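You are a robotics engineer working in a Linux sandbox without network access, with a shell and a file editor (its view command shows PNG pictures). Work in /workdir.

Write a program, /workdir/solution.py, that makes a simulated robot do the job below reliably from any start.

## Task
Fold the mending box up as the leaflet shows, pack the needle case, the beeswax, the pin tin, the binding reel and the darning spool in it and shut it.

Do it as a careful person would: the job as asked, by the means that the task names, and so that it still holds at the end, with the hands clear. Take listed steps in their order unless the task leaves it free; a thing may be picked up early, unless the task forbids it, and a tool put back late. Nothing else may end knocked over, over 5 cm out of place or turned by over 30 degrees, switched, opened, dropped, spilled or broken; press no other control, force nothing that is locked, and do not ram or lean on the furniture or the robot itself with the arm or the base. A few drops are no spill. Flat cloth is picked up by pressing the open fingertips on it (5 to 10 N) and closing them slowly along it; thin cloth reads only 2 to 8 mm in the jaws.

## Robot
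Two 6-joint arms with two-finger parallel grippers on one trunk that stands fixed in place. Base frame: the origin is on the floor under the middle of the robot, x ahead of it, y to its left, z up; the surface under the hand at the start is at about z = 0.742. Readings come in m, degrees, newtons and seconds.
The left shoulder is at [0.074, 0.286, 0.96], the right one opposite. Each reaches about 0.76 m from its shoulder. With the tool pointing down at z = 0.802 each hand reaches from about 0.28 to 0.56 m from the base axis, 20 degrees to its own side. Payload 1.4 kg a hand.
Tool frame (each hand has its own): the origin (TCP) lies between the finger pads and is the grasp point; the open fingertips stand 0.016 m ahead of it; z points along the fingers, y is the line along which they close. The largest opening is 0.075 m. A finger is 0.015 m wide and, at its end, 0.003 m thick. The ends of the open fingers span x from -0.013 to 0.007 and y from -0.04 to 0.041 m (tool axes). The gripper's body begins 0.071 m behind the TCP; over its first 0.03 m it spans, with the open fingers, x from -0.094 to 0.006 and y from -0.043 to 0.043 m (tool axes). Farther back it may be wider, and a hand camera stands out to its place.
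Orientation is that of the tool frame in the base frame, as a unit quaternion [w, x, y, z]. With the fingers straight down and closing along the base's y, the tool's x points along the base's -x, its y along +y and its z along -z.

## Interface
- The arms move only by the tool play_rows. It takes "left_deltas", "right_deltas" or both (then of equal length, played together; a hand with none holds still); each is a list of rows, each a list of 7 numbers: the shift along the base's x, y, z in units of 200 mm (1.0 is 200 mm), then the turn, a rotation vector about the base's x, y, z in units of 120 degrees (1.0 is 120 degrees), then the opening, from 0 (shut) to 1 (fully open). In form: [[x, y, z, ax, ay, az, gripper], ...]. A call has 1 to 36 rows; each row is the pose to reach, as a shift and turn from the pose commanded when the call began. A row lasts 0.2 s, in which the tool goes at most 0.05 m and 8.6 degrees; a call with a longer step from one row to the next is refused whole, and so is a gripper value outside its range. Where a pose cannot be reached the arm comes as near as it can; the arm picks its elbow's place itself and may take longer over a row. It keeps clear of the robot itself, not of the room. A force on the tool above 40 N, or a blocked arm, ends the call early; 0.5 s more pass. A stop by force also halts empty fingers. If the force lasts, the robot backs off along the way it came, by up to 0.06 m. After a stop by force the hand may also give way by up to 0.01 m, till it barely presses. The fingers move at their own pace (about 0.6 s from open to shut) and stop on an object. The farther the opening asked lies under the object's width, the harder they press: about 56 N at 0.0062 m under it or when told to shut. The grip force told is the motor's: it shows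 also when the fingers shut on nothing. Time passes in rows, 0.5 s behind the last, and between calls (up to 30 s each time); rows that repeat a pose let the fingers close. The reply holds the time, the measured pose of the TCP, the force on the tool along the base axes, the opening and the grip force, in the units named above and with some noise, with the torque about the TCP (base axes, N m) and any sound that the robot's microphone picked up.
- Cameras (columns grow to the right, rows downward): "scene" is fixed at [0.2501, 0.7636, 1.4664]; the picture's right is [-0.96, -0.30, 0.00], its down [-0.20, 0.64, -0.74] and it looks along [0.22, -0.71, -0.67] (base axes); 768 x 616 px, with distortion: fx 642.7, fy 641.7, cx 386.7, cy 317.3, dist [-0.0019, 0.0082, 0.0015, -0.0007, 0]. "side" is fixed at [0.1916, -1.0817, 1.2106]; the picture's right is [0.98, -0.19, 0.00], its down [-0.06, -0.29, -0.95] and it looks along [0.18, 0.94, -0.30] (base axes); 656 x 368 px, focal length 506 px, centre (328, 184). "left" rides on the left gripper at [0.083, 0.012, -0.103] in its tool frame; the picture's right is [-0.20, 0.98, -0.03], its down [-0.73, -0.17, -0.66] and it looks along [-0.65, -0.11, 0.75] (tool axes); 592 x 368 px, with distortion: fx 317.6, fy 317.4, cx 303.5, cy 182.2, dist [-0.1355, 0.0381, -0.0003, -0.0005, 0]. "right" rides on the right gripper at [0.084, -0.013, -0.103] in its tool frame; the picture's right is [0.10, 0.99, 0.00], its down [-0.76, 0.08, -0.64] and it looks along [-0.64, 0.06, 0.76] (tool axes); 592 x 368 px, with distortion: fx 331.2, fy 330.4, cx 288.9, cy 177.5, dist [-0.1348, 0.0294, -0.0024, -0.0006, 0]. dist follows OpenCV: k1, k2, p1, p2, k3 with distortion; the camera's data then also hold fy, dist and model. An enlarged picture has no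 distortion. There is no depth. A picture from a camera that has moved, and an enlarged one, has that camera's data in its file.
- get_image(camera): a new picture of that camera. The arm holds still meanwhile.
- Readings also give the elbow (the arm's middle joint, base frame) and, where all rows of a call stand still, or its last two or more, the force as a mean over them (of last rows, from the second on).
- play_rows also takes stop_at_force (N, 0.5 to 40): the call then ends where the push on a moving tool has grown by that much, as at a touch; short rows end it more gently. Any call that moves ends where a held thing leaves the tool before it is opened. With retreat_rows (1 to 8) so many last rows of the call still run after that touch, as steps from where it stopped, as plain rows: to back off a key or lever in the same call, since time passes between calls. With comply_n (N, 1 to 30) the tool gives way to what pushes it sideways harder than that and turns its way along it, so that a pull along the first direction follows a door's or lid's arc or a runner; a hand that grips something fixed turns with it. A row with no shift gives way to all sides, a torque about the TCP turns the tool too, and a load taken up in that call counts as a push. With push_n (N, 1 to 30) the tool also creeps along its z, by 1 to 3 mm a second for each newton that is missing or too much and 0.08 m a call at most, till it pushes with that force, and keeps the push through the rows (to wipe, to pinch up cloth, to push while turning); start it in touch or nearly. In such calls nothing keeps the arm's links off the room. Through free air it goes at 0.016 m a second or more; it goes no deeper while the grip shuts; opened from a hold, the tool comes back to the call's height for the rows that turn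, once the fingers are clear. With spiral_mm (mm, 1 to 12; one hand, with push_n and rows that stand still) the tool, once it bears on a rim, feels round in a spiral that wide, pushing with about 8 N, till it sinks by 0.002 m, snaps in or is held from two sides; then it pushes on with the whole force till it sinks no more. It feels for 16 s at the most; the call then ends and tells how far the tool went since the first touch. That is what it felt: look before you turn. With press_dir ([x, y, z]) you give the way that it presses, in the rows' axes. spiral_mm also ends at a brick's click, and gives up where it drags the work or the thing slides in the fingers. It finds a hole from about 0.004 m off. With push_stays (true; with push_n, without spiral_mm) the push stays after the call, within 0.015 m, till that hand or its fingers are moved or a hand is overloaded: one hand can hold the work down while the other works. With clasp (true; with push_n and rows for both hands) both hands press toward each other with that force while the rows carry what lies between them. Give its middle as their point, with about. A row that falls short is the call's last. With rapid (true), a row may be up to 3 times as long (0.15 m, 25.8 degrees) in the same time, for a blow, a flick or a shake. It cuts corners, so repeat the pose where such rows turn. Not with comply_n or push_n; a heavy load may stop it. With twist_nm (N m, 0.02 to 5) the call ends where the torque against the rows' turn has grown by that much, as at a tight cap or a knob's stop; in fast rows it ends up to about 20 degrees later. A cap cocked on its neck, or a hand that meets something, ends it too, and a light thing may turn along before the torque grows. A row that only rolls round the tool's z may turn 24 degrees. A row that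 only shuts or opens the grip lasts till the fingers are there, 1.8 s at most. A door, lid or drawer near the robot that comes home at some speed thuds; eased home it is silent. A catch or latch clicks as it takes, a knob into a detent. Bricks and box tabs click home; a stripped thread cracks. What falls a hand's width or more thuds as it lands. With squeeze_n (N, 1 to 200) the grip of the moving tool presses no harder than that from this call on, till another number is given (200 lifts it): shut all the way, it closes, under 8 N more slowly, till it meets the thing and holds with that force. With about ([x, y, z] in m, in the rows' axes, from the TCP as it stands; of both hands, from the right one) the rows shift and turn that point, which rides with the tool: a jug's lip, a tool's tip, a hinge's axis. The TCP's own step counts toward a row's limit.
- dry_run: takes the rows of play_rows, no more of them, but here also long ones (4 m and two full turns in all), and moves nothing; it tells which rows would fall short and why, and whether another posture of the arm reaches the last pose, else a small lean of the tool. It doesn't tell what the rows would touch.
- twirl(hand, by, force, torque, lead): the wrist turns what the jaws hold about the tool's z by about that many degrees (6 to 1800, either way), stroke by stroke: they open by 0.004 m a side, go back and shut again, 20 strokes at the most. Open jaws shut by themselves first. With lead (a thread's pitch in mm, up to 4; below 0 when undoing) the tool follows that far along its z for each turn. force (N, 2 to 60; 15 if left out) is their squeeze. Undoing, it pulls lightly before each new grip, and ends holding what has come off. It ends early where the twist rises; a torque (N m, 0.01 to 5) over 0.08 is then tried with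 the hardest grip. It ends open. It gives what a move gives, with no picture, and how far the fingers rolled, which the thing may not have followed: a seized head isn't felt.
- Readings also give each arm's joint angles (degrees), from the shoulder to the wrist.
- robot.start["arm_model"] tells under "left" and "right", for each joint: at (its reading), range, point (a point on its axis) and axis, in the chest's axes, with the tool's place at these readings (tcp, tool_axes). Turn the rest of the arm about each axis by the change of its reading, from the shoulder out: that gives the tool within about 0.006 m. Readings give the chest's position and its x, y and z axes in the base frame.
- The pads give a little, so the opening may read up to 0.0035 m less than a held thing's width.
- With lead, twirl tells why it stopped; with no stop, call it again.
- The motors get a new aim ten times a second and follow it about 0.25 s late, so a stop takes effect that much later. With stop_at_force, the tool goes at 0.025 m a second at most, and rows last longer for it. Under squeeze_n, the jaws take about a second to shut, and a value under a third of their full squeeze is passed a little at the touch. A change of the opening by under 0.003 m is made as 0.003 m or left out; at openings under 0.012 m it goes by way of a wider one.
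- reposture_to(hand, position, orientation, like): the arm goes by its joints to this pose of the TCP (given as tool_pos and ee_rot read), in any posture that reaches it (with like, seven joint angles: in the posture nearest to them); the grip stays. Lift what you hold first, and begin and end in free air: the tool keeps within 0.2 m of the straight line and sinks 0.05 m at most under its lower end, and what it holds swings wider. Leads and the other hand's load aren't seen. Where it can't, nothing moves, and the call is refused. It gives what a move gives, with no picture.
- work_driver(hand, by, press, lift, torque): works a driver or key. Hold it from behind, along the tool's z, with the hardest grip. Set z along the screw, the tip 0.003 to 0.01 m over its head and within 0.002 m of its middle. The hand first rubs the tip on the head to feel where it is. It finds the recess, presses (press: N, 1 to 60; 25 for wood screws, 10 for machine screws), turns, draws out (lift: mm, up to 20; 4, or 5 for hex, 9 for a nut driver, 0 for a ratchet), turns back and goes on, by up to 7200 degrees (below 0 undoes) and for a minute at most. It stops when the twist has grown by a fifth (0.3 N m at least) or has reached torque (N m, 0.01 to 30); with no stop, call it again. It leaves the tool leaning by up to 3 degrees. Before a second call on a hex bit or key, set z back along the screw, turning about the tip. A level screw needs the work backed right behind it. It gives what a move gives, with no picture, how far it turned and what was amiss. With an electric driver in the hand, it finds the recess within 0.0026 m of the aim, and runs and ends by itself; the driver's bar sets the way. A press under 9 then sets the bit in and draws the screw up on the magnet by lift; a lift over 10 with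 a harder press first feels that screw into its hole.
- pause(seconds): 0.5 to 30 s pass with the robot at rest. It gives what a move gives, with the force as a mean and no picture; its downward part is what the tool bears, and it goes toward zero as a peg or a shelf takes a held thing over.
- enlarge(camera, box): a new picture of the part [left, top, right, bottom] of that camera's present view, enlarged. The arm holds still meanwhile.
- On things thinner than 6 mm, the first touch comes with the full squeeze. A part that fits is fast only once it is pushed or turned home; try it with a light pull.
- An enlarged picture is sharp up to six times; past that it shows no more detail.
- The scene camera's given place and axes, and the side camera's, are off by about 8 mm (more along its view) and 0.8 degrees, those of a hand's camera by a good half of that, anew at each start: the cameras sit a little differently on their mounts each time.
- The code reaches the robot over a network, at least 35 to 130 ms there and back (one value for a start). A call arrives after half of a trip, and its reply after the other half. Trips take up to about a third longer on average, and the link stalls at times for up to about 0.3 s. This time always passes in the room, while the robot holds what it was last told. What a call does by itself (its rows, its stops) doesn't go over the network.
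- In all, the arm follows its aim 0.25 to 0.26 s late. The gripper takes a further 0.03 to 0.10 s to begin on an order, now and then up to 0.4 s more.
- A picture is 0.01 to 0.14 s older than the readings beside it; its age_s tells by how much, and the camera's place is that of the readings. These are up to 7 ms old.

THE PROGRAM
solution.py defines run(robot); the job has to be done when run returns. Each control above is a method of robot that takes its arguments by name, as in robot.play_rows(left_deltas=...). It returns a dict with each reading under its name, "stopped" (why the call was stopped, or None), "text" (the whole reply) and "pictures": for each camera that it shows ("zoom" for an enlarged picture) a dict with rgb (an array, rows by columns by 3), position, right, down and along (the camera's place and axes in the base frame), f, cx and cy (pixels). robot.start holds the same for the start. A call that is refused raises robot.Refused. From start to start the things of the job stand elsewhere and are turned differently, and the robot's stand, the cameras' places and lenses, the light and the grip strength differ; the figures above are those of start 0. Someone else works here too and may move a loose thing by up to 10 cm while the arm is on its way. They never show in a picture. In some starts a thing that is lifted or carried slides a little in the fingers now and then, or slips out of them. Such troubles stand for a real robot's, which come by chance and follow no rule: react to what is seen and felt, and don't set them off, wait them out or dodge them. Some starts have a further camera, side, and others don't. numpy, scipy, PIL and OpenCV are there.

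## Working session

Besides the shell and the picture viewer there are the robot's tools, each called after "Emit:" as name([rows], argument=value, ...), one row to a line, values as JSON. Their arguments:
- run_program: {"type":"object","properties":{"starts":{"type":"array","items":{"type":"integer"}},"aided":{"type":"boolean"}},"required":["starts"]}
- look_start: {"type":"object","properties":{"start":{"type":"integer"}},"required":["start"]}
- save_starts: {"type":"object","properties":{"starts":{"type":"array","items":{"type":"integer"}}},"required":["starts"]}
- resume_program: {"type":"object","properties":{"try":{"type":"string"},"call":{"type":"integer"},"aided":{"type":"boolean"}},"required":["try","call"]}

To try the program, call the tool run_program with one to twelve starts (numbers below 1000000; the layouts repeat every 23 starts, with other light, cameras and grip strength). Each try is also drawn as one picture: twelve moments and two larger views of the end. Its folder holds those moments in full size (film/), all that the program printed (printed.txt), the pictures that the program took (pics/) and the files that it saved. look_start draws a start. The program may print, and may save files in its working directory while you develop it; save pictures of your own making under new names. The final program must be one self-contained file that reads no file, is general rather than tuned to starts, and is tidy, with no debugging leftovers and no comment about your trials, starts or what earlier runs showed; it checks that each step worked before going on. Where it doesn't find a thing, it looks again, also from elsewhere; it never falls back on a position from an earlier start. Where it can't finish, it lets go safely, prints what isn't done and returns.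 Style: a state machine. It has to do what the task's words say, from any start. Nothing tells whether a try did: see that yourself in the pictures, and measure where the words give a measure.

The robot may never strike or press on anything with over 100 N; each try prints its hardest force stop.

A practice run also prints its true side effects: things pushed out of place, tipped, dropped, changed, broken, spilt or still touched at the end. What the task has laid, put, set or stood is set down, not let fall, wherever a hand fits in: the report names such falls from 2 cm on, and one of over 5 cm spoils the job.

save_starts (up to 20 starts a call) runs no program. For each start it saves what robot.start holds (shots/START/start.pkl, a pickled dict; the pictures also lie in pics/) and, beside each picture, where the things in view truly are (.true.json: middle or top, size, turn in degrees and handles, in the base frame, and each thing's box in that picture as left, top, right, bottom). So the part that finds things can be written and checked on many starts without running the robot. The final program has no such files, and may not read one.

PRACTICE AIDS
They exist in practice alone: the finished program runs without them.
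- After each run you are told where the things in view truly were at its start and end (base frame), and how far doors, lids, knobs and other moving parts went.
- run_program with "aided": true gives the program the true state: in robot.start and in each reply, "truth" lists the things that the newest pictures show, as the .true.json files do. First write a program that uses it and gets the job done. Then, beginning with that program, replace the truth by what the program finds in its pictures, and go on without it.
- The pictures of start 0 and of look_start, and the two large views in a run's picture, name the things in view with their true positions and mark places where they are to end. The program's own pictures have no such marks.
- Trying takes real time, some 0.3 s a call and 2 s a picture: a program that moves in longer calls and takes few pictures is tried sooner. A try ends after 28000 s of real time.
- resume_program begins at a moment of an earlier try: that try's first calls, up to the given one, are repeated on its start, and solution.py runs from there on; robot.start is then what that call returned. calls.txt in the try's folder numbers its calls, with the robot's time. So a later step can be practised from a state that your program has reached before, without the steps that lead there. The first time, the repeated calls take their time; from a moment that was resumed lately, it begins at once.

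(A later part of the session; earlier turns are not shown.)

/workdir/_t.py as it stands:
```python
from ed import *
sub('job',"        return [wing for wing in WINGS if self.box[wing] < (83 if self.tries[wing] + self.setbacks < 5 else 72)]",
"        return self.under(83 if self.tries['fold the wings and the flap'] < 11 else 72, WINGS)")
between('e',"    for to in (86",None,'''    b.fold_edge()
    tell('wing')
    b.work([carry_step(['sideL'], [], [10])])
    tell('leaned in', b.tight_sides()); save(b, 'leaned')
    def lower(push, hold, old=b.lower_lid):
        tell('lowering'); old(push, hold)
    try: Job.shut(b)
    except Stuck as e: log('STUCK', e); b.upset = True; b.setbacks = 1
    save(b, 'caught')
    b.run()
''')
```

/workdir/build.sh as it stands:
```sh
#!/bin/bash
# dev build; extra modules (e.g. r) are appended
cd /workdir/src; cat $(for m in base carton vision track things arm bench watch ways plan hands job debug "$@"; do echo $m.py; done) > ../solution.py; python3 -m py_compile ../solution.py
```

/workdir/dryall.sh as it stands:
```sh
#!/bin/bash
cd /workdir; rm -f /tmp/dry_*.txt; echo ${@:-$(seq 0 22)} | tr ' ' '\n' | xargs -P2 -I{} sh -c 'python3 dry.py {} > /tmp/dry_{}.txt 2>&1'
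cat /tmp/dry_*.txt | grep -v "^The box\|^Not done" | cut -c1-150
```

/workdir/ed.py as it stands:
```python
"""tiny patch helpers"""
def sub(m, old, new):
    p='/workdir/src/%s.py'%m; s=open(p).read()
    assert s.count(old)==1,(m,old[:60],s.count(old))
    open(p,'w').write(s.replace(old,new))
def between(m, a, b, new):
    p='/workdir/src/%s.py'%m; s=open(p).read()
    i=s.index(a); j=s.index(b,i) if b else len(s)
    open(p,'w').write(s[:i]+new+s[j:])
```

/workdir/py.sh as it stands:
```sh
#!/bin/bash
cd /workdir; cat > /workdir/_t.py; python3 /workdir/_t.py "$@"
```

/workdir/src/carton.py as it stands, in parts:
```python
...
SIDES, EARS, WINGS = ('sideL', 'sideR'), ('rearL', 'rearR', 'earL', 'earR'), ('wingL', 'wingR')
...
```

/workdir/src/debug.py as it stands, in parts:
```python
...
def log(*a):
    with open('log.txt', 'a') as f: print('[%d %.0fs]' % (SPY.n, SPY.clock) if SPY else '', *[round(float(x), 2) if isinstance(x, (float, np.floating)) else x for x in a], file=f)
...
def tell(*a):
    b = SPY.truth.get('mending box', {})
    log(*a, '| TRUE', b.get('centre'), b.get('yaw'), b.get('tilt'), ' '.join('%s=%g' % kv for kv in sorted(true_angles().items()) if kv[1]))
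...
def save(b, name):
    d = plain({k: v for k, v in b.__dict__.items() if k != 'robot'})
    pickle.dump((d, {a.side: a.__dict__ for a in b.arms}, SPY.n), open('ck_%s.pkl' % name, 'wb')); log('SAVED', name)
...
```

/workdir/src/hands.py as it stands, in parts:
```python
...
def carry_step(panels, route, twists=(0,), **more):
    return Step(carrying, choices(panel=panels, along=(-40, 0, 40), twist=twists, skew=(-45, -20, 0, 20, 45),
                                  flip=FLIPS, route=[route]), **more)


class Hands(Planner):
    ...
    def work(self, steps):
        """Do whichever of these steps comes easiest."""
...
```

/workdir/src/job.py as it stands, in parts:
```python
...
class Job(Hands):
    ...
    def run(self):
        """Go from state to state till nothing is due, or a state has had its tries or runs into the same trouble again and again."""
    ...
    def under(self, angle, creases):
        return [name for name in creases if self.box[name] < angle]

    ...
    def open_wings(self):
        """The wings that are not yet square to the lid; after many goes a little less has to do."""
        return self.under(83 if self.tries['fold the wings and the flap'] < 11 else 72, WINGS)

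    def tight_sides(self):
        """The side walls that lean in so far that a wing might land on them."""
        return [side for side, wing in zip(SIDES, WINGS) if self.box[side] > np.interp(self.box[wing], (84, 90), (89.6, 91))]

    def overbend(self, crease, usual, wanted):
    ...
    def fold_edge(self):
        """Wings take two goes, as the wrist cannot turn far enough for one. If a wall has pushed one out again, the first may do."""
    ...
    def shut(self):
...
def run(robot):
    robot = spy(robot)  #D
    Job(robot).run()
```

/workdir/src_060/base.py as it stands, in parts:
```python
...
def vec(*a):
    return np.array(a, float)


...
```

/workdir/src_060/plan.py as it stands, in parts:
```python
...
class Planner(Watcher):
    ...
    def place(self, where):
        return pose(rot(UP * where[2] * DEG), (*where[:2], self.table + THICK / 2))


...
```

```bash
cd /workdir && sed 's/np.float64//g' runs/065_start272/log.txt | cut -c1-230 | tail -n +8
```

```text
[970 1731s]   survey (0.323 0.199 -150) back=52 lid=17 flap=59 1229 0.79 ERR 1.5mm 0.3 lid-6 back+4
[970 1731s] after {'sideL': (91.9), 'sideR': (89.8), 'earL': 89.5, 'earR': 89.5, 'rearL': 88.5, 'rearR': 88.5, 'front': (89.6), 'top': 81.5, 'inner': 97.5, 'back': (52.5), 'lid': (16.8), 'wingL': (79.6), 'wingR': (89.2), 'flap': (
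[970 1731s] SAVED sprung
[970 1731s] == edge_fold left panel=wingL along=40 skew=0 flip=-1 twist=0 sink=0 angle=100 1.0
[974 1746s]   glance 600 0.82 ERR 1.3mm 0.2 lid-7 back+5
[982 1756s]     . grip err [-1.84  0.9  -0.8 ] F 0.0 w 2.0 back=48/53 lid=22/16
[984 1757s]     . bend err [-2.02  0.95 -0.38] F 0.0 w 2.0 back=48/53 lid=23/16 wingL=99/100
[990 1766s]   survey (0.322 0.196 -150) wingL=82 638 0.83 wingL ERR 1.0mm 0.3 
[992 1770s]   survey (0.323 0.196 -150) wingL=82 772 0.82 ERR 0.6mm 0.2 
[992 1770s] wing | TRUE [0.322, 0.195, 0.747] -150.0 0 back=48.3 flap=56.8 lid=22.5 rearL=89.7 rearR=90.1 sideL=91.6 top=80.3 wingL=82.9 wingR=88.5
[992 1770s] == carrying left panel=sideL along=-40 twist=10 skew=0 flip=-1 0.93
[996 1778s]   glance 778 0.87 ERR 0.8mm 0.2 
[1004 1786s]     . grip err [1.73 0.01 0.68] F 0.0 w 2.6 
[1010 1794s]   survey (0.319 0.196 -150)  634 0.83 ERR 1.4mm 0.0 
[1010 1794s] leaned in ['sideL'] | TRUE [0.319, 0.195, 0.747] -151.0 0 flap=56.8 front=89.4 inner=98.6 rearL=89.7 sideL=91.8 sideR=89.1 top=80.3 wingL=82.9 wingR=88.5
[1010 1794s] SAVED leaned
[1010 1794s] place [   0.34    0.2  -158.  ] 0.67 1.41 0.08
[1010 1794s] == carrying left panel=sideL along=-40 twist=0 skew=0 flip=-1 1.0
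[1014 1801s]   glance 819 0.87 ERR 1.8mm 0.0 
[1022 1811s]     . grip err [-1.25 -0.45  2.35] F 0.0 w 2.0 
[1028 1819s]   survey (0.345 0.204 -158)  659 0.86 ERR 1.0mm 0.1 
[1028 1819s] == steadying left depth=8 skew=-15 flip=-1 0.77
[1032 1824s]   glance 500 0.86 ERR 1.7mm 0.2 
[1038 1833s] == lid_push right x=0 tilt=40 bearing=180 roll=-30 1.0
[1042 1837s]   glance 291 0.82 ERR 0.7mm 0.1 
[1049 1845s]     . raise err [ 1.07 -6.63  3.35] F 1.8 w 0.0 lid=23/15
[1051 1847s]     . raise err [-2.47  1.31  1.58] F 0.1 w 0.0 lid=26/20
[1053 1849s]     . raise err [-0.28  1.61  0.48] F 0.4 w 0.0 lid=30/28
[1055 1851s]     . lower err [ 2.4  -4.78 -0.05] F 2.5 w 0.0 back=85/85 lid=34/32
[1057 1852s]     . lower err [ 3.07 -6.03  3.6 ] F 2.8 w 0.0 back=90/90 lid=37/34
[1059 1854s]     . lower err [ 3.56 -4.24  2.37] F 2.3 w 0.0 back=91/90 lid=42/42
[1061 1855s]     . lower err [ 4.53 -2.31  3.03] F 2.1 w 0.0 back=91/90 lid=48/50
[1064 1857s]     . lower err [-3.33  3.75 -1.72] F 3.0 w 0.0 back=91/90 lid=56/58
[1068 1860s]   lowered 192 0.86 ERR 1.7mm 0.4 
[1068 1860s] == tucking left x=0 skew=0 flip=-1 1.0
[1072 1866s]   glance 397 0.91 ERR 0.5mm 0.0 
[1087 1883s]     . tuck err [ 1.49 -0.87 -0.54] F 2.3 w 44.4 flap=68/70 lid=64/63
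[1091 1886s]     . tuck err [ 1.64 -0.88 -0.3 ] F 3.2 w 44.7 flap=85/90 lid=67/65
[1097 1890s]     . tuck err [ 1.82 -0.88 -0.81] F 3.7 w 44.7 flap=94/103 lid=73/68
[1099 1891s]     . tuck err [ 2.04  0.33 -0.53] F 3.9 w 44.7 flap=104/111 lid=78/72
[1104 1895s]     . tuck err [ 2.2   1.04 -0.81] F 3.9 w 44.7 flap=106/111 lid=84/78
[1106 1896s]     . free err [ 2.22 -0.6   0.91] F 2.0 w 48.7 flap=90/97 lid=83/79
[1108 1898s]     . free err [ 2.12 -0.58  0.99] F 2.0 w 53.1 flap=90/97 lid=83/79
[1110 1899s]     . free err [ 2.03 -1.09  0.99] F 2.0 w 53.1 flap=90/97 lid=83/79
[1112 1900s]     . shut err [ 0.92 -2.25  0.42] F 4.0 w 50.2 flap=86/90 lid=94/90
[1114 1902s]     . press err [ 0.69 -2.88  1.43] F 12.0 w 50.2 flap=85/90 lid=94/90
[1121 1923s]   survey (0.345 0.203 -157) back=87 lid=96 flap=85 424 0.76 ERR 2.3mm 0.1 
[1121 1923s] SAVED caught
[1121 1923s] SAVED spread_side
[1121 1923s] place [   0.34    0.2  -157.44] -0.8 0.0 0.09
[1121 1923s] STUCK spread the side walls there is no room for the hands
[1121 1923s] SAVED stuck1121
[1123 1923s]   survey (0.344 0.203 -157) back=87 lid=96 flap=85 446 0.80 ERR 2.6mm 0.0 
[1123 1923s] place [   0.34    0.2  -157.47] -0.8 0.0 0.09
[1123 1923s] STUCK spread the side walls there is no room for the hands
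[1123 1923s] SAVED stuck1123
[1125 1923s]   survey (0.344 0.203 -157) back=87 lid=96 flap=85 439 0.79 ERR 2.6mm 0.0 
[1125 1923s] place [   0.34    0.2  -157.47] -0.8 0.0 0.09
[1125 1923s] STUCK spread the side walls there is no room for the hands
[1125 1923s] SAVED stuck1125
[1127 1923s]   survey (0.344 0.203 -157) back=87 lid=96 flap=85 449 0.81 ERR 2.5mm 0.0 
[1127 1923s] place [   0.34    0.2  -157.48] -0.8 0.0 0.09
[1127 1923s] STUCK spread the side walls there is no room for the hands
[1127 1923s] SAVED stuck1127
[1129 1923s]   survey (0.344 0.203 -157) back=87 lid=96 flap=85 445 0.80 ERR 2.4mm 0.0 
[1130 1923s] END | TRUE [0.344, 0.204, 0.747] -158.0 0 earR=89.5 flap=85.2 front=89.4 inner=98.6 lid=94.4 sideL=89.4 sideR=89.4 top=80.3 wingL=87.4 wingR=88.1
```

```bash
cd /workdir && ./py.sh <<'EOF'
from ed import *
sub('job',"self.under(83 if self.tries","self.under(82 if self.tries")
sub('job',"""        return [side for side, wing in zip(SIDES, WINGS) if self.box[side] > np.interp(self.box[wing], (84, 90), (89.6, 91))]""",
"""        return [side for side, wing in zip(SIDES, WINGS)
                if self.box[side] > np.interp(self.box[wing], (84, 90), (89.6, 91)) and not self.box.shut]""")
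between('e',"    b.fold_edge()",None,'''    b.work([carry_step(['sideL'], [b.place(vec(0.345, 0.204, -158))], [10])])
    tell('leaned in', b.tight_sides()); save(b, 'leaned')
    try: Job.shut(b)
    except Stuck as e: log('STUCK', e); b.upset = True; b.setbacks = 1
    save(b, 'caught')
    b.run()
''')
EOF
./build.sh e
```

```text
(no output)
```

Emit:
resume_program(try="060_start272", call=968, aided=true)

```text
start 272: the program ran to its end; ended at 2099 s after 280 calls; force stops 0; side effects: none; picture: runs/066_start272/film.png
truly, at the start (base frame, m): mending box middle [0.388, 0.129, 0.747], turned -101.0 degrees; needle case middle [0.606, -0.18, 0.763], turned -46.0 degrees; mending box inside top [0.39, 0.128, 0.748], turned -101.0 degrees; beeswax middle [0.555, -0.248, 0.763], turned -33.0 degrees; pin tin middle [0.486, -0.229, 0.764], turned 47.0 degrees; binding reel middle [0.425, -0.123, 0.764], turned -127.0 degrees; darning spool middle [0.509, -0.139, 0.768], turned 8.0 degrees; mending box front wall middle [0.292, 0.147, 0.747], turned to -0.0 degrees (shut 90.0, open 0.0); mending box wall top middle [0.267, 0.152, 0.747], turned to -0.0 degrees (shut 90.0, open 0.0); mending box right front ear middle [0.268, 0.037, 0.747], turned to -0.0 degrees (shut 90.0, open 0.0); mending box inner wall middle [0.243, 0.157, 0.747], turned to 0.0 degrees (shut 90.0, open 0.0); mending box right side middle [0.367, 0.018, 0.747], turned to 0.0 degrees (shut 90.0, open 0.0); mending box left front ear middle [0.312, 0.259, 0.747], turned to -0.0 degrees (shut 90.0, open 0.0); mending box left side middle [0.41, 0.24, 0.747], turned to 0.0 degrees (shut 90.0, open 0.0); mending box back wall middle [0.485, 0.11, 0.747],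 turned to -0.0 degrees (shut 90.0, open 0.0); mending box right back ear middle [0.463, -0.001, 0.747], turned to 0.0 degrees (shut 90.0, open 0.0)
truly, at the end (base frame, m): mending box middle [0.386, 0.323, 0.747], turned 163.0 degrees; needle case middle [0.384, 0.322, 0.757], turned -17.0 degrees; mending box inside top [0.386, 0.321, 0.748], turned 163.0 degrees; beeswax middle [0.329, 0.312, 0.758], turned -78.0 degrees; pin tin middle [0.432, 0.334, 0.758], turned -39.0 degrees; binding reel middle [0.346, 0.37, 0.759], turned 38.0 degrees; darning spool middle [0.424, 0.273, 0.762], turned 1.0 degrees; mending box right lid wing middle [0.301, 0.344, 0.772], turned to 88.1 degrees (shut 90.0, open 0.0); mending box right side middle [0.299, 0.35, 0.768], turned to 89.3 degrees (shut 90.0, open 0.0); mending box wall top middle [0.408, 0.393, 0.79], turned to 80.4 degrees (shut 90.0, open 0.0); mending box right back ear middle [0.301, 0.272, 0.768], turned to 89.3 degrees (shut 90.0, open 0.0); mending box lid middle [0.384, 0.316, 0.788], turned to 94.1 degrees (shut 90.0, open 0.0); mending box inner wall middle [0.407, 0.39, 0.77], turned to 98.5 degrees (shut 90.0, open 0.0); mending box lid flap middle [0.406, 0.385, 0.769], turned to 85.4 degrees (shut 90.0, open 0.0); mending box front wall middle [0.409, 0.396, 0.768], turned to 89.4 degrees (shut 90.0, open 0.0); mending box back wall middle [0.364, 0.249, 0.768], turned to 87.1 degrees (shut 90.0, open 0.0)
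truly, parts that move: mending box front wall turns from 90 (shut) to 0 (open) degrees: -0 at the start, -0 to 90.7 on the way, 89.4 at the end; mending box wall top turns from 90 (shut) to 0 (open) degrees: -0 at the start, -0 to 80.6 on the way, 80.4 at the end; mending box right front ear turns from 90 (shut) to 0 (open) degrees: -0 at the start, -0 to 90.1 on the way, 89.5 at the end; mending box inner wall turns from 90 (shut) to 0 (open) degrees: 0 at the start, 0 to 99.9 on the way, 98.5 at the end; mending box right side turns from 90 (shut) to 0 (open) degrees: 0 at the start, 0 to 89.3 on the way, 89.3 at the end; mending box left front ear turns from 90 (shut) to 0 (open) degrees: -0 at the start, -0 to 89.9 on the way, 89.9 at the end; mending box left side turns from 90 (shut) to 0 (open) degrees: 0 at the start, 0 to 91.8 on the way, 89.4 at the end; mending box back wall turns from 90 (shut) to 0 (open) degrees: -0 at the start, -0 to 90.8 on the way, 87.1 at the end
The box is folded, packed and shut.
```

```bash
cd /workdir && sed 's/np.float64//g' runs/066_start272/log.txt | cut -c1-200 | tail -n +8 | grep -v "SAVED\|glance\|\. tuck\|\. free\|\. grip"
```

```text
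[966 1716s] == carrying left panel=sideL along=-40 twist=10 skew=0 flip=-1 0.93
[983 1744s]   survey (0.331 0.198 -158)  605 0.83 ERR 1.5mm 0.3 
[983 1744s] leaned in ['sideL'] | TRUE [0.331, 0.197, 0.747] -159.0 0 earR=89.5 flap=56.8 front=89.4 inner=98.6 lid=22.2 rearR=90.1 sideL=91.8 sideR=89.1 top=80.3 wingR=88.5
[983 1744s] == steadying left depth=10 skew=-30 flip=-1 0.75
[993 1758s] == lid_push right x=0 tilt=30 bearing=180 roll=-30 1.0
[1002 1768s]     . raise err [-2.34 -7.01  7.15] F 1.8 w 0.0 back=56/60 lid=23/15
[1004 1770s]     . raise err [-2.17  0.44  1.66] F 0.0 w 0.0 back=66/72 lid=26/20
[1006 1772s]     . raise err [-3.26 -0.31  1.34] F 0.1 w 0.0 back=78/80 lid=30/28
[1008 1774s]     . lower err [-0.09 -6.94  0.95] F 2.5 w 0.0 back=86/85 lid=34/32
[1010 1776s]     . lower err [ 0.05 -6.85  4.47] F 2.5 w 0.0 back=91/90 lid=37/34
[1012 1777s]     . lower err [ 0.57 -4.44  5.11] F 1.9 w 0.0 back=91/90 lid=40/42
[1017 1781s]     . lower err [ 0.5  -2.61  9.13] F 5.9 w 0.0 back=91/90 lid=43/50
[1020 1783s]     . lower err [ 0.73  2.05 14.38] F 9.2 w 0.0 back=91/90 lid=43/58 rearL=93/89 rearR=93/89
[1022 1791s] STUCK the card is jammed
[1030 1804s]   survey (0.332 0.197 -158) back=43 lid=28 flap=52 616 0.84 ERR 0.5mm 0.3 flap-5 lid+6
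[1030 1804s] == edge_fold left panel=wingL along=40 skew=0 flip=-1 twist=18 sink=0 angle=100 0.88
[1041 1821s]     . bend err [-0.8  -0.26 -2.24] F 0.0 w 2.0 flap=57/52 lid=21/28 wingL=98/100
[1047 1829s]   survey (0.325 0.196 -156) wingL=76 571 0.76 wingL ERR 1.0mm 0.2 flap-14 wingL-6
[1049 1836s]   survey (0.325 0.198 -156) wingL=81 713 0.75 wingL ERR 1.7mm 0.3 flap-4 lid+5
[1052 1848s]   survey (0.326 0.197 -156) wingL=80 792 0.75 wingL ERR 0.8mm 0.3 flap-27
[1055 1860s]   survey (0.325 0.196 -156) wingL=81 1055 0.83 ERR 0.8mm 0.1 
[1055 1860s] place [   0.34    0.36 -216.37] 0.48 11.63 0.04
[1055 1860s] == carrying left panel=front along=-40 twist=0 skew=0 flip=-1 1.0
[1073 1894s]   survey (0.342 0.357 144)  488 0.88 ERR 1.5mm 0.3 
[1073 1894s] == edge_fold left panel=wingL along=-40 skew=-30 flip=1 twist=18 sink=0 angle=150 0.7
[1087 1909s]     . bend err [-0.08 -1.99  0.29] F 0.0 w 2.0 wingL=146/150
[1094 1943s]   survey (0.334 0.358 147) wingL=88 482 0.89 ERR 1.8mm 0.2 
[1094 1943s] == carrying left panel=sideL along=-40 twist=0 skew=0 flip=1 1.0
[1111 1962s]   survey (0.335 0.359 148)  484 0.90 ERR 1.5mm 0.3 
[1111 1962s] place [   0.38    0.32 -197.25] 0.57 3.46 0.11
[1111 1962s] == carrying left panel=sideL along=-40 twist=0 skew=0 flip=1 1.0
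[1129 1990s]   survey (0.384 0.321 163)  471 0.87 ERR 1.1mm 0.3 
[1129 1990s] == steadying left depth=8 skew=30 flip=-1 0.64
[1139 2004s] == lid_push right x=0 tilt=40 bearing=180 roll=0 1.0
[1150 2017s]     . raise err [-0.71 -8.9  12.13] F 1.8 w 0.0 lid=23/15
[1152 2019s]     . raise err [1.32 1.2  1.12] F 0.0 w 0.0 lid=26/20
[1154 2021s]     . raise err [ 0.49 -0.73  1.15] F 0.3 w 0.0 lid=30/28
[1156 2023s]     . lower err [ 0.47 -3.67  3.48] F 2.5 w 0.0 back=84/85 lid=33/32
[1158 2025s]     . lower err [ 0.28 -6.55  6.61] F 3.4 w 0.0 back=90/90 lid=36/34
[1160 2026s]     . lower err [ 0.73 -5.31  6.36] F 3.2 w 0.0 back=91/90 lid=41/42
[1162 2027s]     . lower err [-4.1  -3.83  6.29] F 3.4 w 0.0 back=91/90 lid=48/50
[1164 2028s]     . lower err [-1.23 -2.23  2.68] F 4.0 w 0.0 back=91/90 lid=57/58
[1168 2031s]   lowered 232 0.94 ERR 2.0mm 0.2 
[1168 2031s] == tucking left x=0 skew=0 flip=-1 1.0
[1214 2072s]     . shut err [ 1.66 -1.01  0.24] F 4.0 w 51.6 flap=86/90 lid=94/90
[1216 2073s]     . press err [ 1.76 -0.82  1.28] F 12.0 w 51.6 flap=86/90 lid=94/90
[1223 2095s]   survey (0.387 0.326 164) back=83 lid=98 flap=85 343 0.89 ERR 1.3mm 0.1 
[1224 2095s] END | TRUE [0.386, 0.323, 0.747] 163.0 0 back=87.1 earR=89.5 flap=85.4 front=89.4 inner=98.5 lid=94.1 rearR=89.3 sideR=89.3 top=80.4 wingR=88.1
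```

```bash
cd /workdir
export OMP_NUM_THREADS=1; ./build.sh; nproc; (nohup ./dryall.sh > /tmp/dryall.out 2>&1 &) ; echo started
```

```text
1
started
```

Emit:
run_program(starts=[276,277,278,279,280,281,282,283,284,285,286,287], aided=true)

```text
start 276: the program ran to its end; ended at 1637 s after 1003 calls; force stops 0; side effects: none; picture: runs/067_start276/film.png
truly, at the start (base frame, m): mending box middle [0.393, 0.149, 0.744], turned -24.0 degrees; needle case middle [0.455, -0.146, 0.759], turned -168.0 degrees; mending box inside top [0.394, 0.15, 0.745], turned -24.0 degrees; beeswax middle [0.452, -0.228, 0.761], turned 29.0 degrees; pin tin middle [0.549, -0.106, 0.761], turned 166.0 degrees; binding reel middle [0.601, -0.211, 0.762], turned 114.0 degrees; darning spool middle [0.553, -0.208, 0.765], turned -119.0 degrees; mending box front wall middle [0.354, 0.059, 0.744], turned to -0.0 degrees (shut 90.0, open 0.0); mending box left front ear middle [0.25, 0.102, 0.744], turned to -0.0 degrees (shut 90.0, open 0.0); mending box wall top middle [0.344, 0.036, 0.744], turned to -0.0 degrees (shut 90.0, open 0.0); mending box inner wall middle [0.334, 0.013, 0.744], turned to 0.0 degrees (shut 90.0, open 0.0); mending box left side middle [0.29, 0.194, 0.744], turned to 0.0 degrees (shut 90.0, open 0.0); mending box right front ear middle [0.457, 0.012, 0.744], turned to -0.0 degrees (shut 90.0, open 0.0); mending box back wall middle [0.433, 0.239, 0.744], turned to -0.0 degrees (shut 90.0, open 0.0); mending box right side middle [0.497, 0.103, 0.744], turned to 0.0 degrees (shut 90.0, open 0.0); mending box left back ear middle [0.329, 0.283, 0.744], turned to 0.0 degrees (shut 90.0, open 0.0)
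truly, at the end (base frame, m): mending box middle [0.378, 0.199, 0.744], turned -135.0 degrees; needle case middle [0.433, 0.206, 0.754], turned -105.0 degrees; mending box inside top [0.379, 0.198, 0.745], turned -135.0 degrees; beeswax middle [0.394, 0.25, 0.755], turned 45.0 degrees; pin tin middle [0.329, 0.186, 0.755], turned 105.0 degrees; binding reel middle [0.377, 0.199, 0.756], turned 113.0 degrees; darning spool middle [0.366, 0.145, 0.759], turned -135.0 degrees; mending box wall top middle [0.326, 0.251, 0.787], turned to 82.3 degrees (shut 90.0, open 0.0); mending box front wall middle [0.324, 0.254, 0.766], turned to 89.4 degrees (shut 90.0, open 0.0); mending box left front ear middle [0.372, 0.297, 0.766], turned to 89.5 degrees (shut 90.0, open 0.0); mending box inner wall middle [0.329, 0.249, 0.767], turned to 96.7 degrees (shut 90.0, open 0.0); mending box lid flap middle [0.332, 0.245, 0.765], turned to 84.8 degrees (shut 90.0, open 0.0); mending box right front ear middle [0.28, 0.206, 0.766], turned to 89.5 degrees (shut 90.0, open 0.0); mending box lid middle [0.383, 0.194, 0.784], turned to 94.8 degrees (shut 90.0, open 0.0); mending box left side middle [0.443, 0.263, 0.766], turned to 89.5 degrees (shut 90.0, open 0.0); mending box left lid wing middle [0.443, 0.257, 0.768], turned to 87.9 degrees (shut 90.0, open 0.0)
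truly, parts that move: mending box front wall turns from 90 (shut) to 0 (open) degrees: -0 at the start, -0 to 91.1 on the way, 89.4 at the end; mending box left front ear turns from 90 (shut) to 0 (open) degrees: -0 at the start, -2.3 to 154.9 on the way, 89.5 at the end; mending box wall top turns from 90 (shut) to 0 (open) degrees: -0 at the start, -0 to 98.6 on the way, 82.3 at the end; mending box inner wall turns from 90 (shut) to 0 (open) degrees: 0 at the start, 0 to 109.3 on the way, 96.7 at the end; mending box left side turns from 90 (shut) to 0 (open) degrees: 0 at the start, 0 to 143.3 on the way, 89.5 at the end; mending box right front ear turns from 90 (shut) to 0 (open) degrees: -0 at the start, -6.3 to 155.5 on the way, 89.5 at the end; mending box back wall turns from 90 (shut) to 0 (open) degrees: -0 at the start, -1.1 to 90.6 on the way, 87.2 at the end; mending box right side turns from 90 (shut) to 0 (open) degrees: 0 at the start, -0.5 to 144 on the way, 89.5 at the end
The box is folded, packed and shut.

start 277: the program ran to its end; ended at 1727 s after 1078 calls; force stops 0; side effects: none; picture: runs/067_start277/film.png
truly, at the start (base frame, m): mending box middle [0.425, 0.214, 0.738], turned -47.0 degrees; needle case middle [0.459, -0.127, 0.755], turned -149.0 degrees; mending box inside top [0.427, 0.215, 0.739], turned -47.0 degrees; beeswax middle [0.55, -0.17, 0.756], turned -160.0 degrees; pin tin middle [0.466, -0.257, 0.757], turned -167.0 degrees; binding reel middle [0.387, -0.276, 0.755], turned -175.0 degrees; darning spool middle [0.426, -0.221, 0.759], turned -54.0 degrees; notions board middle [0.459, -0.215, 0.741], turned 142.0 degrees; mending box inner wall middle [0.317, 0.113, 0.738],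 turned to 0.0 degrees (shut 90.0, open 0.0); mending box wall top middle [0.335, 0.13, 0.738], turned to -0.0 degrees (shut 90.0, open 0.0); mending box front wall middle [0.353, 0.147, 0.738], turned to -0.0 degrees (shut 90.0, open 0.0); mending box left front ear middle [0.275, 0.228, 0.738], turned to -0.0 degrees (shut 90.0, open 0.0); mending box right front ear middle [0.429, 0.063, 0.738], turned to -0.0 degrees (shut 90.0, open 0.0); mending box left side middle [0.348, 0.297, 0.738], turned to 0.0 degrees (shut 90.0, open 0.0); mending box right side middle [0.502, 0.131, 0.738], turned to 0.0 degrees (shut 90.0, open 0.0); mending box back wall middle [0.497, 0.281, 0.738], turned to -0.0 degrees (shut 90.0, open 0.0)
truly, at the end (base frame, m): mending box middle [0.327, 0.084, 0.738], turned -14.0 degrees; needle case middle [0.365, 0.047, 0.749], turned 17.0 degrees; mending box inside top [0.328, 0.086, 0.739], turned -14.0 degrees; beeswax middle [0.329, 0.087, 0.75], turned -14.0 degrees; pin tin middle [0.279, 0.069, 0.751], turned 76.0 degrees; binding reel middle [0.29, 0.126, 0.749], turned -144.0 degrees; darning spool middle [0.379, 0.102, 0.754], turned 142.0 degrees; mending box left back ear middle [0.279, 0.171, 0.76], turned to 89.6 degrees (shut 90.0, open 0.0); mending box back wall middle [0.346, 0.16, 0.76], turned to 87.2 degrees (shut 90.0, open 0.0); mending box left lid wing middle [0.243, 0.109, 0.763], turned to 88.5 degrees (shut 90.0, open 0.0); mending box left side middle [0.238, 0.106, 0.76], turned to 89.4 degrees (shut 90.0, open 0.0); mending box lid middle [0.329, 0.091, 0.779], turned to 94.4 degrees (shut 90.0, open 0.0); notions board middle [0.459, -0.215, 0.741], turned 142.0 degrees; mending box right back ear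 middle [0.41, 0.14, 0.76], turned to 89.6 degrees (shut 90.0, open 0.0)
truly, parts that move: mending box inner wall turns from 90 (shut) to 0 (open) degrees: 0 at the start, 0 to 108.7 on the way, 98.5 at the end; mending box wall top turns from 90 (shut) to 0 (open) degrees: -0 at the start, -0 to 98 on the way, 80.4 at the end; mending box front wall turns from 90 (shut) to 0 (open) degrees: -0 at the start, -0.4 to 90.7 on the way, 89.4 at the end; mending box left front ear turns from 90 (shut) to 0 (open) degrees: -0 at the start, -18.9 to 154.5 on the way, 89.5 at the end; mending box right front ear turns from 90 (shut) to 0 (open) degrees: -0 at the start, -7.8 to 149.5 on the way, 89.5 at the end; mending box left side turns from 90 (shut) to 0 (open) degrees: 0 at the start, 0 to 144.5 on the way, 89.4 at the end; mending box right side turns from 90 (shut) to 0 (open) degrees: 0 at the start, -0.4 to 144.7 on the way, 88.6 at the end; mending box back wall turns from 90 (shut) to 0 (open) degrees: -0 at the start, -1.3 to 90.6 on the way, 87.2 at the end
The box is folded, packed and shut.

start 278: the program ran to its end; ended at 1666 s after 1031 calls; force stops 0; side effects: none; picture: runs/067_start278/film.png
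truly, at the start (base frame, m): mending box middle [0.414, 0.161, 0.747], turned -82.0 degrees; needle case middle [0.581, -0.021, 0.763], turned 46.0 degrees; mending box inside top [0.416, 0.161, 0.749], turned -82.0 degrees; beeswax middle [0.478, -0.058, 0.764], turned -92.0 degrees; pin tin middle [0.568, -0.206, 0.764], turned -148.0 degrees; binding reel middle [0.56, -0.127, 0.764], turned -40.0 degrees; darning spool middle [0.475, -0.13, 0.768], turned 173.0 degrees; mending box front wall middle [0.317, 0.147, 0.747], turned to -0.0 degrees (shut 90.0, open 0.0); mending box wall top middle [0.292, 0.144, 0.747], turned to -0.0 degrees (shut 90.0, open 0.0); mending box inner wall middle [0.268, 0.14, 0.747], turned to -0.0 degrees (shut 90.0, open 0.0); mending box right front ear middle [0.331, 0.035, 0.747], turned to -0.0 degrees (shut 90.0, open 0.0); mending box left front ear middle [0.299, 0.259, 0.747], turned to -0.0 degrees (shut 90.0, open 0.0); mending box right side middle [0.43, 0.049, 0.747], turned to 0.0 degrees (shut 90.0, open 0.0); mending box left side middle [0.398, 0.273, 0.747], turned to 0.0 degrees (shut 90.0, open 0.0); mending box back wall middle [0.511, 0.175, 0.747], turned to -0.0 degrees (shut 90.0, open 0.0); mending box right back ear middle [0.527, 0.063, 0.747], turned to 0.0 degrees (shut 90.0, open 0.0)
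truly, at the end (base frame, m): mending box middle [0.423, 0.2, 0.747], turned -142.0 degrees; needle case middle [0.426, 0.192, 0.757], turned 37.0 degrees; mending box inside top [0.424, 0.199, 0.749], turned -142.0 degrees; beeswax middle [0.475, 0.203, 0.758], turned -81.0 degrees; pin tin middle [0.371, 0.194, 0.759], turned -136.0 degrees; binding reel middle [0.405, 0.146, 0.759], turned -89.0 degrees; darning spool middle [0.447, 0.25, 0.763], turned 120.0 degrees; mending box wall top middle [0.378, 0.258, 0.791], turned to 83.2 degrees (shut 90.0, open 0.0); mending box right front ear middle [0.327, 0.219, 0.769], turned to 89.5 degrees (shut 90.0, open 0.0); mending box front wall middle [0.376, 0.261, 0.769], turned to 89.3 degrees (shut 90.0, open 0.0); mending box inner wall middle [0.38, 0.255, 0.77], turned to 95.8 degrees (shut 90.0, open 0.0)
truly, parts that move: mending box front wall turns from 90 (shut) to 0 (open) degrees: -0 at the start, -0.4 to 90.8 on the way, 89.3 at the end; mending box wall top turns from 90 (shut) to 0 (open) degrees: -0 at the start, -0 to 98.6 on the way, 83.2 at the end; mending box inner wall turns from 90 (shut) to 0 (open) degrees: -0 at the start, -0 to 109.1 on the way, 95.8 at the end; mending box right front ear turns from 90 (shut) to 0 (open) degrees: -0 at the start, -7.7 to 154 on the way, 89.5 at the end; mending box left front ear turns from 90 (shut) to 0 (open) degrees: -0 at the start, -20.5 to 155.6 on the way, 89.5 at the end; mending box right side turns from 90 (shut) to 0 (open) degrees: 0 at the start, 0 to 144.6 on the way, 89.5 at the end; mending box left side turns from 90 (shut) to 0 (open) degrees: 0 at the start, 0 to 145.1 on the way, 89.5 at the end; mending box back wall turns from 90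 (shut) to 0 (open) degrees: -0 at the start, -1.2 to 90.6 on the way, 87.2 at the end
The box is folded, packed and shut.

start 279: the program ran to its end; ended at 1478 s after 956 calls; force stops 0; side effects: none; picture: runs/067_start279/film.png
truly, at the start (base frame, m): mending box middle [0.521, 0.168, 0.736], turned 2.0 degrees; needle case middle [0.527, -0.095, 0.752], turned 167.0 degrees; mending box inside top [0.521, 0.17, 0.737], turned 2.0 degrees; beeswax middle [0.573, -0.188, 0.754], turned -68.0 degrees; pin tin middle [0.375, -0.163, 0.754], turned -6.0 degrees; binding reel middle [0.472, -0.232, 0.753], turned 135.0 degrees; darning spool middle [0.439, -0.115, 0.759], turned -66.0 degrees; mending box left front ear middle [0.412, 0.063, 0.736], turned to -0.0 degrees (shut 90.0, open 0.0); mending box left side middle [0.407, 0.164, 0.736], turned to 0.0 degrees (shut 90.0, open 0.0); notions board middle [0.486, -0.16, 0.739], turned 91.0 degrees; mending box left back ear middle [0.404, 0.261, 0.736], turned to 0.0 degrees (shut 90.0, open 0.0); mending box front wall middle [0.525, 0.07, 0.736], turned to -0.0 degrees (shut 90.0, open 0.0); mending box wall top middle [0.526, 0.045, 0.736], turned to -0.0 degrees (shut 90.0, open 0.0); mending box inner wall middle [0.526, 0.021, 0.736], turned to 0.0 degrees (shut 90.0, open 0.0); mending box back wall middle [0.517, 0.266, 0.736], turned to -0.0 degrees (shut 90.0, open 0.0); mending box left lid wing middle [0.41, 0.358, 0.736], turned to 0.0 degrees (shut 90.0, open 0.0)
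truly, at the end (base frame, m): mending box middle [0.392, 0.158, 0.736], turned -138.0 degrees; needle case middle [0.395, 0.16, 0.746], turned 103.0 degrees; mending box inside top [0.393, 0.157, 0.737], turned -138.0 degrees; beeswax middle [0.342, 0.148, 0.748], turned -50.0 degrees; pin tin middle [0.379, 0.104, 0.748], turned 36.0 degrees; binding reel middle [0.449, 0.164, 0.747], turned 71.0 degrees; darning spool middle [0.411, 0.209, 0.753], turned 81.0 degrees; mending box wall top middle [0.342, 0.213, 0.779], turned to 82.1 degrees (shut 90.0, open 0.0); mending box front wall middle [0.34, 0.215, 0.757], turned to 89.4 degrees (shut 90.0, open 0.0); mending box left front ear middle [0.391, 0.256, 0.758], turned to 89.5 degrees (shut 90.0, open 0.0); mending box inner wall middle [0.345, 0.21, 0.759], turned to 96.8 degrees (shut 90.0, open 0.0); mending box lid flap middle [0.348, 0.206, 0.757], turned to 85.0 degrees (shut 90.0, open 0.0); mending box right front ear middle [0.295, 0.169, 0.758], turned to 89.5 degrees (shut 90.0, open 0.0)
truly, parts that move: mending box left front ear turns from 90 (shut) to 0 (open) degrees: -0 at the start, -14.4 to 152 on the way, 89.5 at the end; mending box left side turns from 90 (shut) to 0 (open) degrees: 0 at the start, 0 to 143 on the way, 89.5 at the end; mending box left back ear turns from 90 (shut) to 0 (open) degrees: 0 at the start, -12.2 to 149.4 on the way, 89.4 at the end; mending box front wall turns from 90 (shut) to 0 (open) degrees: -0 at the start, -0 to 91.1 on the way, 89.4 at the end; mending box wall top turns from 90 (shut) to 0 (open) degrees: -0 at the start, -0 to 98.7 on the way, 82.1 at the end; mending box inner wall turns from 90 (shut) to 0 (open) degrees: 0 at the start, 0 to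 109.9 on the way, 96.8 at the end; mending box back wall turns from 90 (shut) to 0 (open) degrees: -0 at the start, -1.1 to 90.6 on the way, 87.2 at the end; mending box left lid wing turns from 90 (shut) to 0 (open) degrees: 0 at the start, 0 to 149.1 on the way, 88.3 at the end
The box is folded, packed and shut.

start 280: the program ran to its end; ended at 1807 s after 1048 calls; force stops 0; side effects: none; picture: runs/067_start280/film.png
truly, at the start (base frame, m): mending box middle [0.367, 0.273, 0.735], turned 1.0 degrees; needle case middle [0.273, -0.091, 0.752], turned 73.0 degrees; mending box inside top [0.367, 0.275, 0.737], turned 1.0 degrees; beeswax middle [0.277, -0.023, 0.753], turned -98.0 degrees; pin tin middle [0.341, -0.011, 0.753], turned 164.0 degrees; binding reel middle [0.41, -0.056, 0.752], turned 134.0 degrees; darning spool middle [0.352, -0.092, 0.757], turned -117.0 degrees; notions board middle [0.332, -0.057, 0.738], turned -95.0 degrees; mending box left front ear middle [0.256, 0.171, 0.735], turned to -0.0 degrees (shut 90.0, open 0.0); mending box front wall middle [0.369, 0.175, 0.735], turned to -0.0 degrees (shut 90.0, open 0.0); mending box wall top middle [0.369, 0.15, 0.735], turned to -0.0 degrees (shut 90.0, open 0.0); mending box inner wall middle [0.37, 0.126, 0.735], turned to 0.0 degrees (shut 90.0, open 0.0); mending box left side middle [0.254, 0.272, 0.735], turned to 0.0 degrees (shut 90.0, open 0.0); mending box right front ear middle [0.482, 0.175, 0.735], turned to -0.0 degrees (shut 90.0, open 0.0); mending box left back ear middle [0.253, 0.369, 0.735], turned to 0.0 degrees (shut 90.0, open 0.0); mending box back wall middle [0.366, 0.372, 0.735], turned to -0.0 degrees (shut 90.0, open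 0.0)
truly, at the end (base frame, m): mending box middle [0.379, 0.366, 0.735], turned -161.0 degrees; needle case middle [0.432, 0.354, 0.745], turned -130.0 degrees; mending box inside top [0.38, 0.364, 0.737], turned -161.0 degrees; beeswax middle [0.345, 0.319, 0.746], turned -161.0 degrees; pin tin middle [0.415, 0.407, 0.747], turned -131.0 degrees; binding reel middle [0.382, 0.362, 0.746], turned 138.0 degrees; darning spool middle [0.351, -0.093, 0.757], turned -117.0 degrees; mending box right front ear middle [0.295, 0.415, 0.757], turned to 89.5 degrees (shut 90.0, open 0.0); mending box wall top middle [0.356, 0.436, 0.779], turned to 80.4 degrees (shut 90.0, open 0.0); mending box right side middle [0.293, 0.336, 0.757], turned to 89.6 degrees (shut 90.0, open 0.0); mending box right lid wing middle [0.298, 0.333, 0.759], turned to 88.3 degrees (shut 90.0, open 0.0); mending box inner wall middle [0.357, 0.432, 0.758], turned to 98.6 degrees (shut 90.0, open 0.0); mending box front wall middle [0.355, 0.439, 0.757], turned to 89.4 degrees (shut 90.0, open 0.0); mending box lid flap middle [0.358, 0.428, 0.755], turned to 84.2 degrees (shut 90.0, open 0.0); mending box lid middle [0.382, 0.359, 0.775], turned to 95.2 degrees (shut 90.0, open 0.0); mending box right back ear middle [0.339, 0.275, 0.757], turned to 89.5 degrees (shut 90.0, open 0.0)
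truly, parts that move: mending box left front ear turns from 90 (shut) to 0 (open) degrees: -0 at the start, -18.5 to 154.4 on the way, 89.5 at the end; mending box front wall turns from 90 (shut) to 0 (open) degrees: -0 at the start, -0 to 90.7 on the way, 89.4 at the end; mending box wall top turns from 90 (shut) to 0 (open) degrees: -0 at the start, -0 to 98.6 on the way, 80.4 at the end; mending box inner wall turns from 90 (shut) to 0 (open) degrees: 0 at the start, 0 to 109.9 on the way, 98.6 at the end; mending box left side turns from 90 (shut) to 0 (open) degrees: 0 at the start, -0.4 to 144.3 on the way, 89.6 at the end; mending box right front ear turns from 90 (shut) to 0 (open) degrees: -0 at the start, -5.3 to 150.1 on the way, 89.5 at the end; mending box left back ear turns from 90 (shut) to 0 (open) degrees: 0 at the start, -15.8 to 148.1 on the way, 89.5 at the end; mending box back wall turns from 90 (shut) to 0 (open) degrees: -0 at the start, -1.1 to 90.6 on the way, 87.2 at the end
The box is folded, packed and shut.

start 281: the program ran to its end; ended at 1728 s after 1025 calls; force stops 0; side effects: none; picture: runs/067_start281/film.png
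truly, at the start (base frame, m): mending box middle [0.474, 0.218, 0.745], turned 27.0 degrees; needle case middle [0.493, -0.106, 0.762], turned -141.0 degrees; mending box inside top [0.473, 0.219, 0.747], turned 27.0 degrees; beeswax middle [0.534, -0.01, 0.764], turned 18.0 degrees; pin tin middle [0.614, -0.088, 0.763], turned 70.0 degrees; binding reel middle [0.604, -0.172, 0.764], turned 165.0 degrees; darning spool middle [0.537, -0.165, 0.77], turned -41.0 degrees; mending box left side middle [0.374, 0.165, 0.745], turned to 0.0 degrees (shut 90.0, open 0.0); mending box left back ear middle [0.329, 0.252, 0.745], turned to 0.0 degrees (shut 90.0, open 0.0); mending box left front ear middle [0.42, 0.076, 0.745], turned to -0.0 degrees (shut 90.0, open 0.0); mending box back wall middle [0.429, 0.305, 0.745], turned to -0.0 degrees (shut 90.0, open 0.0); mending box front wall middle [0.519, 0.13, 0.745], turned to -0.0 degrees (shut 90.0, open 0.0); mending box left lid wing middle [0.293, 0.342, 0.745], turned to 0.0 degrees (shut 90.0, open 0.0); mending box wall top middle [0.531, 0.108, 0.745], turned to -0.0 degrees (shut 90.0, open 0.0); mending box inner wall middle [0.542, 0.086, 0.745], turned to 0.0 degrees (shut 90.0, open 0.0); mending box lid middle [0.386, 0.387, 0.745], turned to 0.0 degrees (shut 90.0, open 0.0)
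truly, at the end (base frame, m): mending box middle [0.383, 0.193, 0.745], turned -147.0 degrees; needle case middle [0.441, 0.191, 0.755], turned -176.0 degrees; mending box inside top [0.384, 0.192, 0.747], turned -147.0 degrees; beeswax middle [0.408, 0.24, 0.757], turned 34.0 degrees; pin tin middle [0.381, 0.189, 0.757], turned 104.0 degrees; binding reel middle [0.363, 0.142, 0.758], turned -133.0 degrees; darning spool middle [0.334, 0.191, 0.763], turned 67.0 degrees; mending box wall top middle [0.343, 0.255, 0.789], turned to 80.7 degrees (shut 90.0, open 0.0); mending box front wall middle [0.341, 0.257, 0.767], turned to 89.4 degrees (shut 90.0, open 0.0); mending box inner wall middle [0.345, 0.251, 0.768], turned to 98.3 degrees (shut 90.0, open 0.0); mending box right front ear middle [0.289, 0.219, 0.767], turned to 89.5 degrees (shut 90.0, open 0.0); mending box lid flap middle [0.348, 0.248, 0.766], turned to 84.7 degrees (shut 90.0, open 0.0); mending box left front ear middle [0.397, 0.29, 0.767], turned to 89.5 degrees (shut 90.0, open 0.0); mending box lid middle [0.387, 0.187, 0.786], turned to 94.8 degrees (shut 90.0, open 0.0); mending box right side middle [0.306, 0.143, 0.767], turned to 89.5 degrees (shut 90.0, open 0.0); mending box right lid wing middle [0.313, 0.141, 0.77], turned to 87.8 degrees (shut 90.0, open 0.0)
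truly, parts that move: mending box left side turns from 90 (shut) to 0 (open) degrees: 0 at the start, -0.1 to 143.2 on the way, 89.5 at the end; mending box left back ear turns from 90 (shut) to 0 (open) degrees: 0 at the start, -12 to 151.7 on the way, 89.6 at the end; mending box left front ear turns from 90 (shut) to 0 (open) degrees: -0 at the start, -1.4 to 150.5 on the way, 89.5 at the end; mending box back wall turns from 90 (shut) to 0 (open) degrees: -0 at the start, -1 to 90.6 on the way, 87.2 at the end; mending box front wall turns from 90 (shut) to 0 (open) degrees: -0 at the start, -0 to 90.9 on the way, 89.4 at the end; mending box left lid wing turns from 90 (shut) to 0 (open) degrees: 0 at the start, 0 to 148.4 on the way, 88.2 at the end; mending box wall top turns from 90 (shut) to 0 (open) degrees: -0 at the start, -0 to 98.6 on the way, 80.7 at the end; mending box inner wall turns from 90 (shut) to 0 (open) degrees: 0 at the start, 0 to 109.4 on the way, 98.3 at the end
The box is folded, packed and shut.

start 282: the program ran to its end; ended at 1728 s after 1007 calls; force stops 1, the hardest at 40 N; side effects: none; picture: runs/067_start282/film.png
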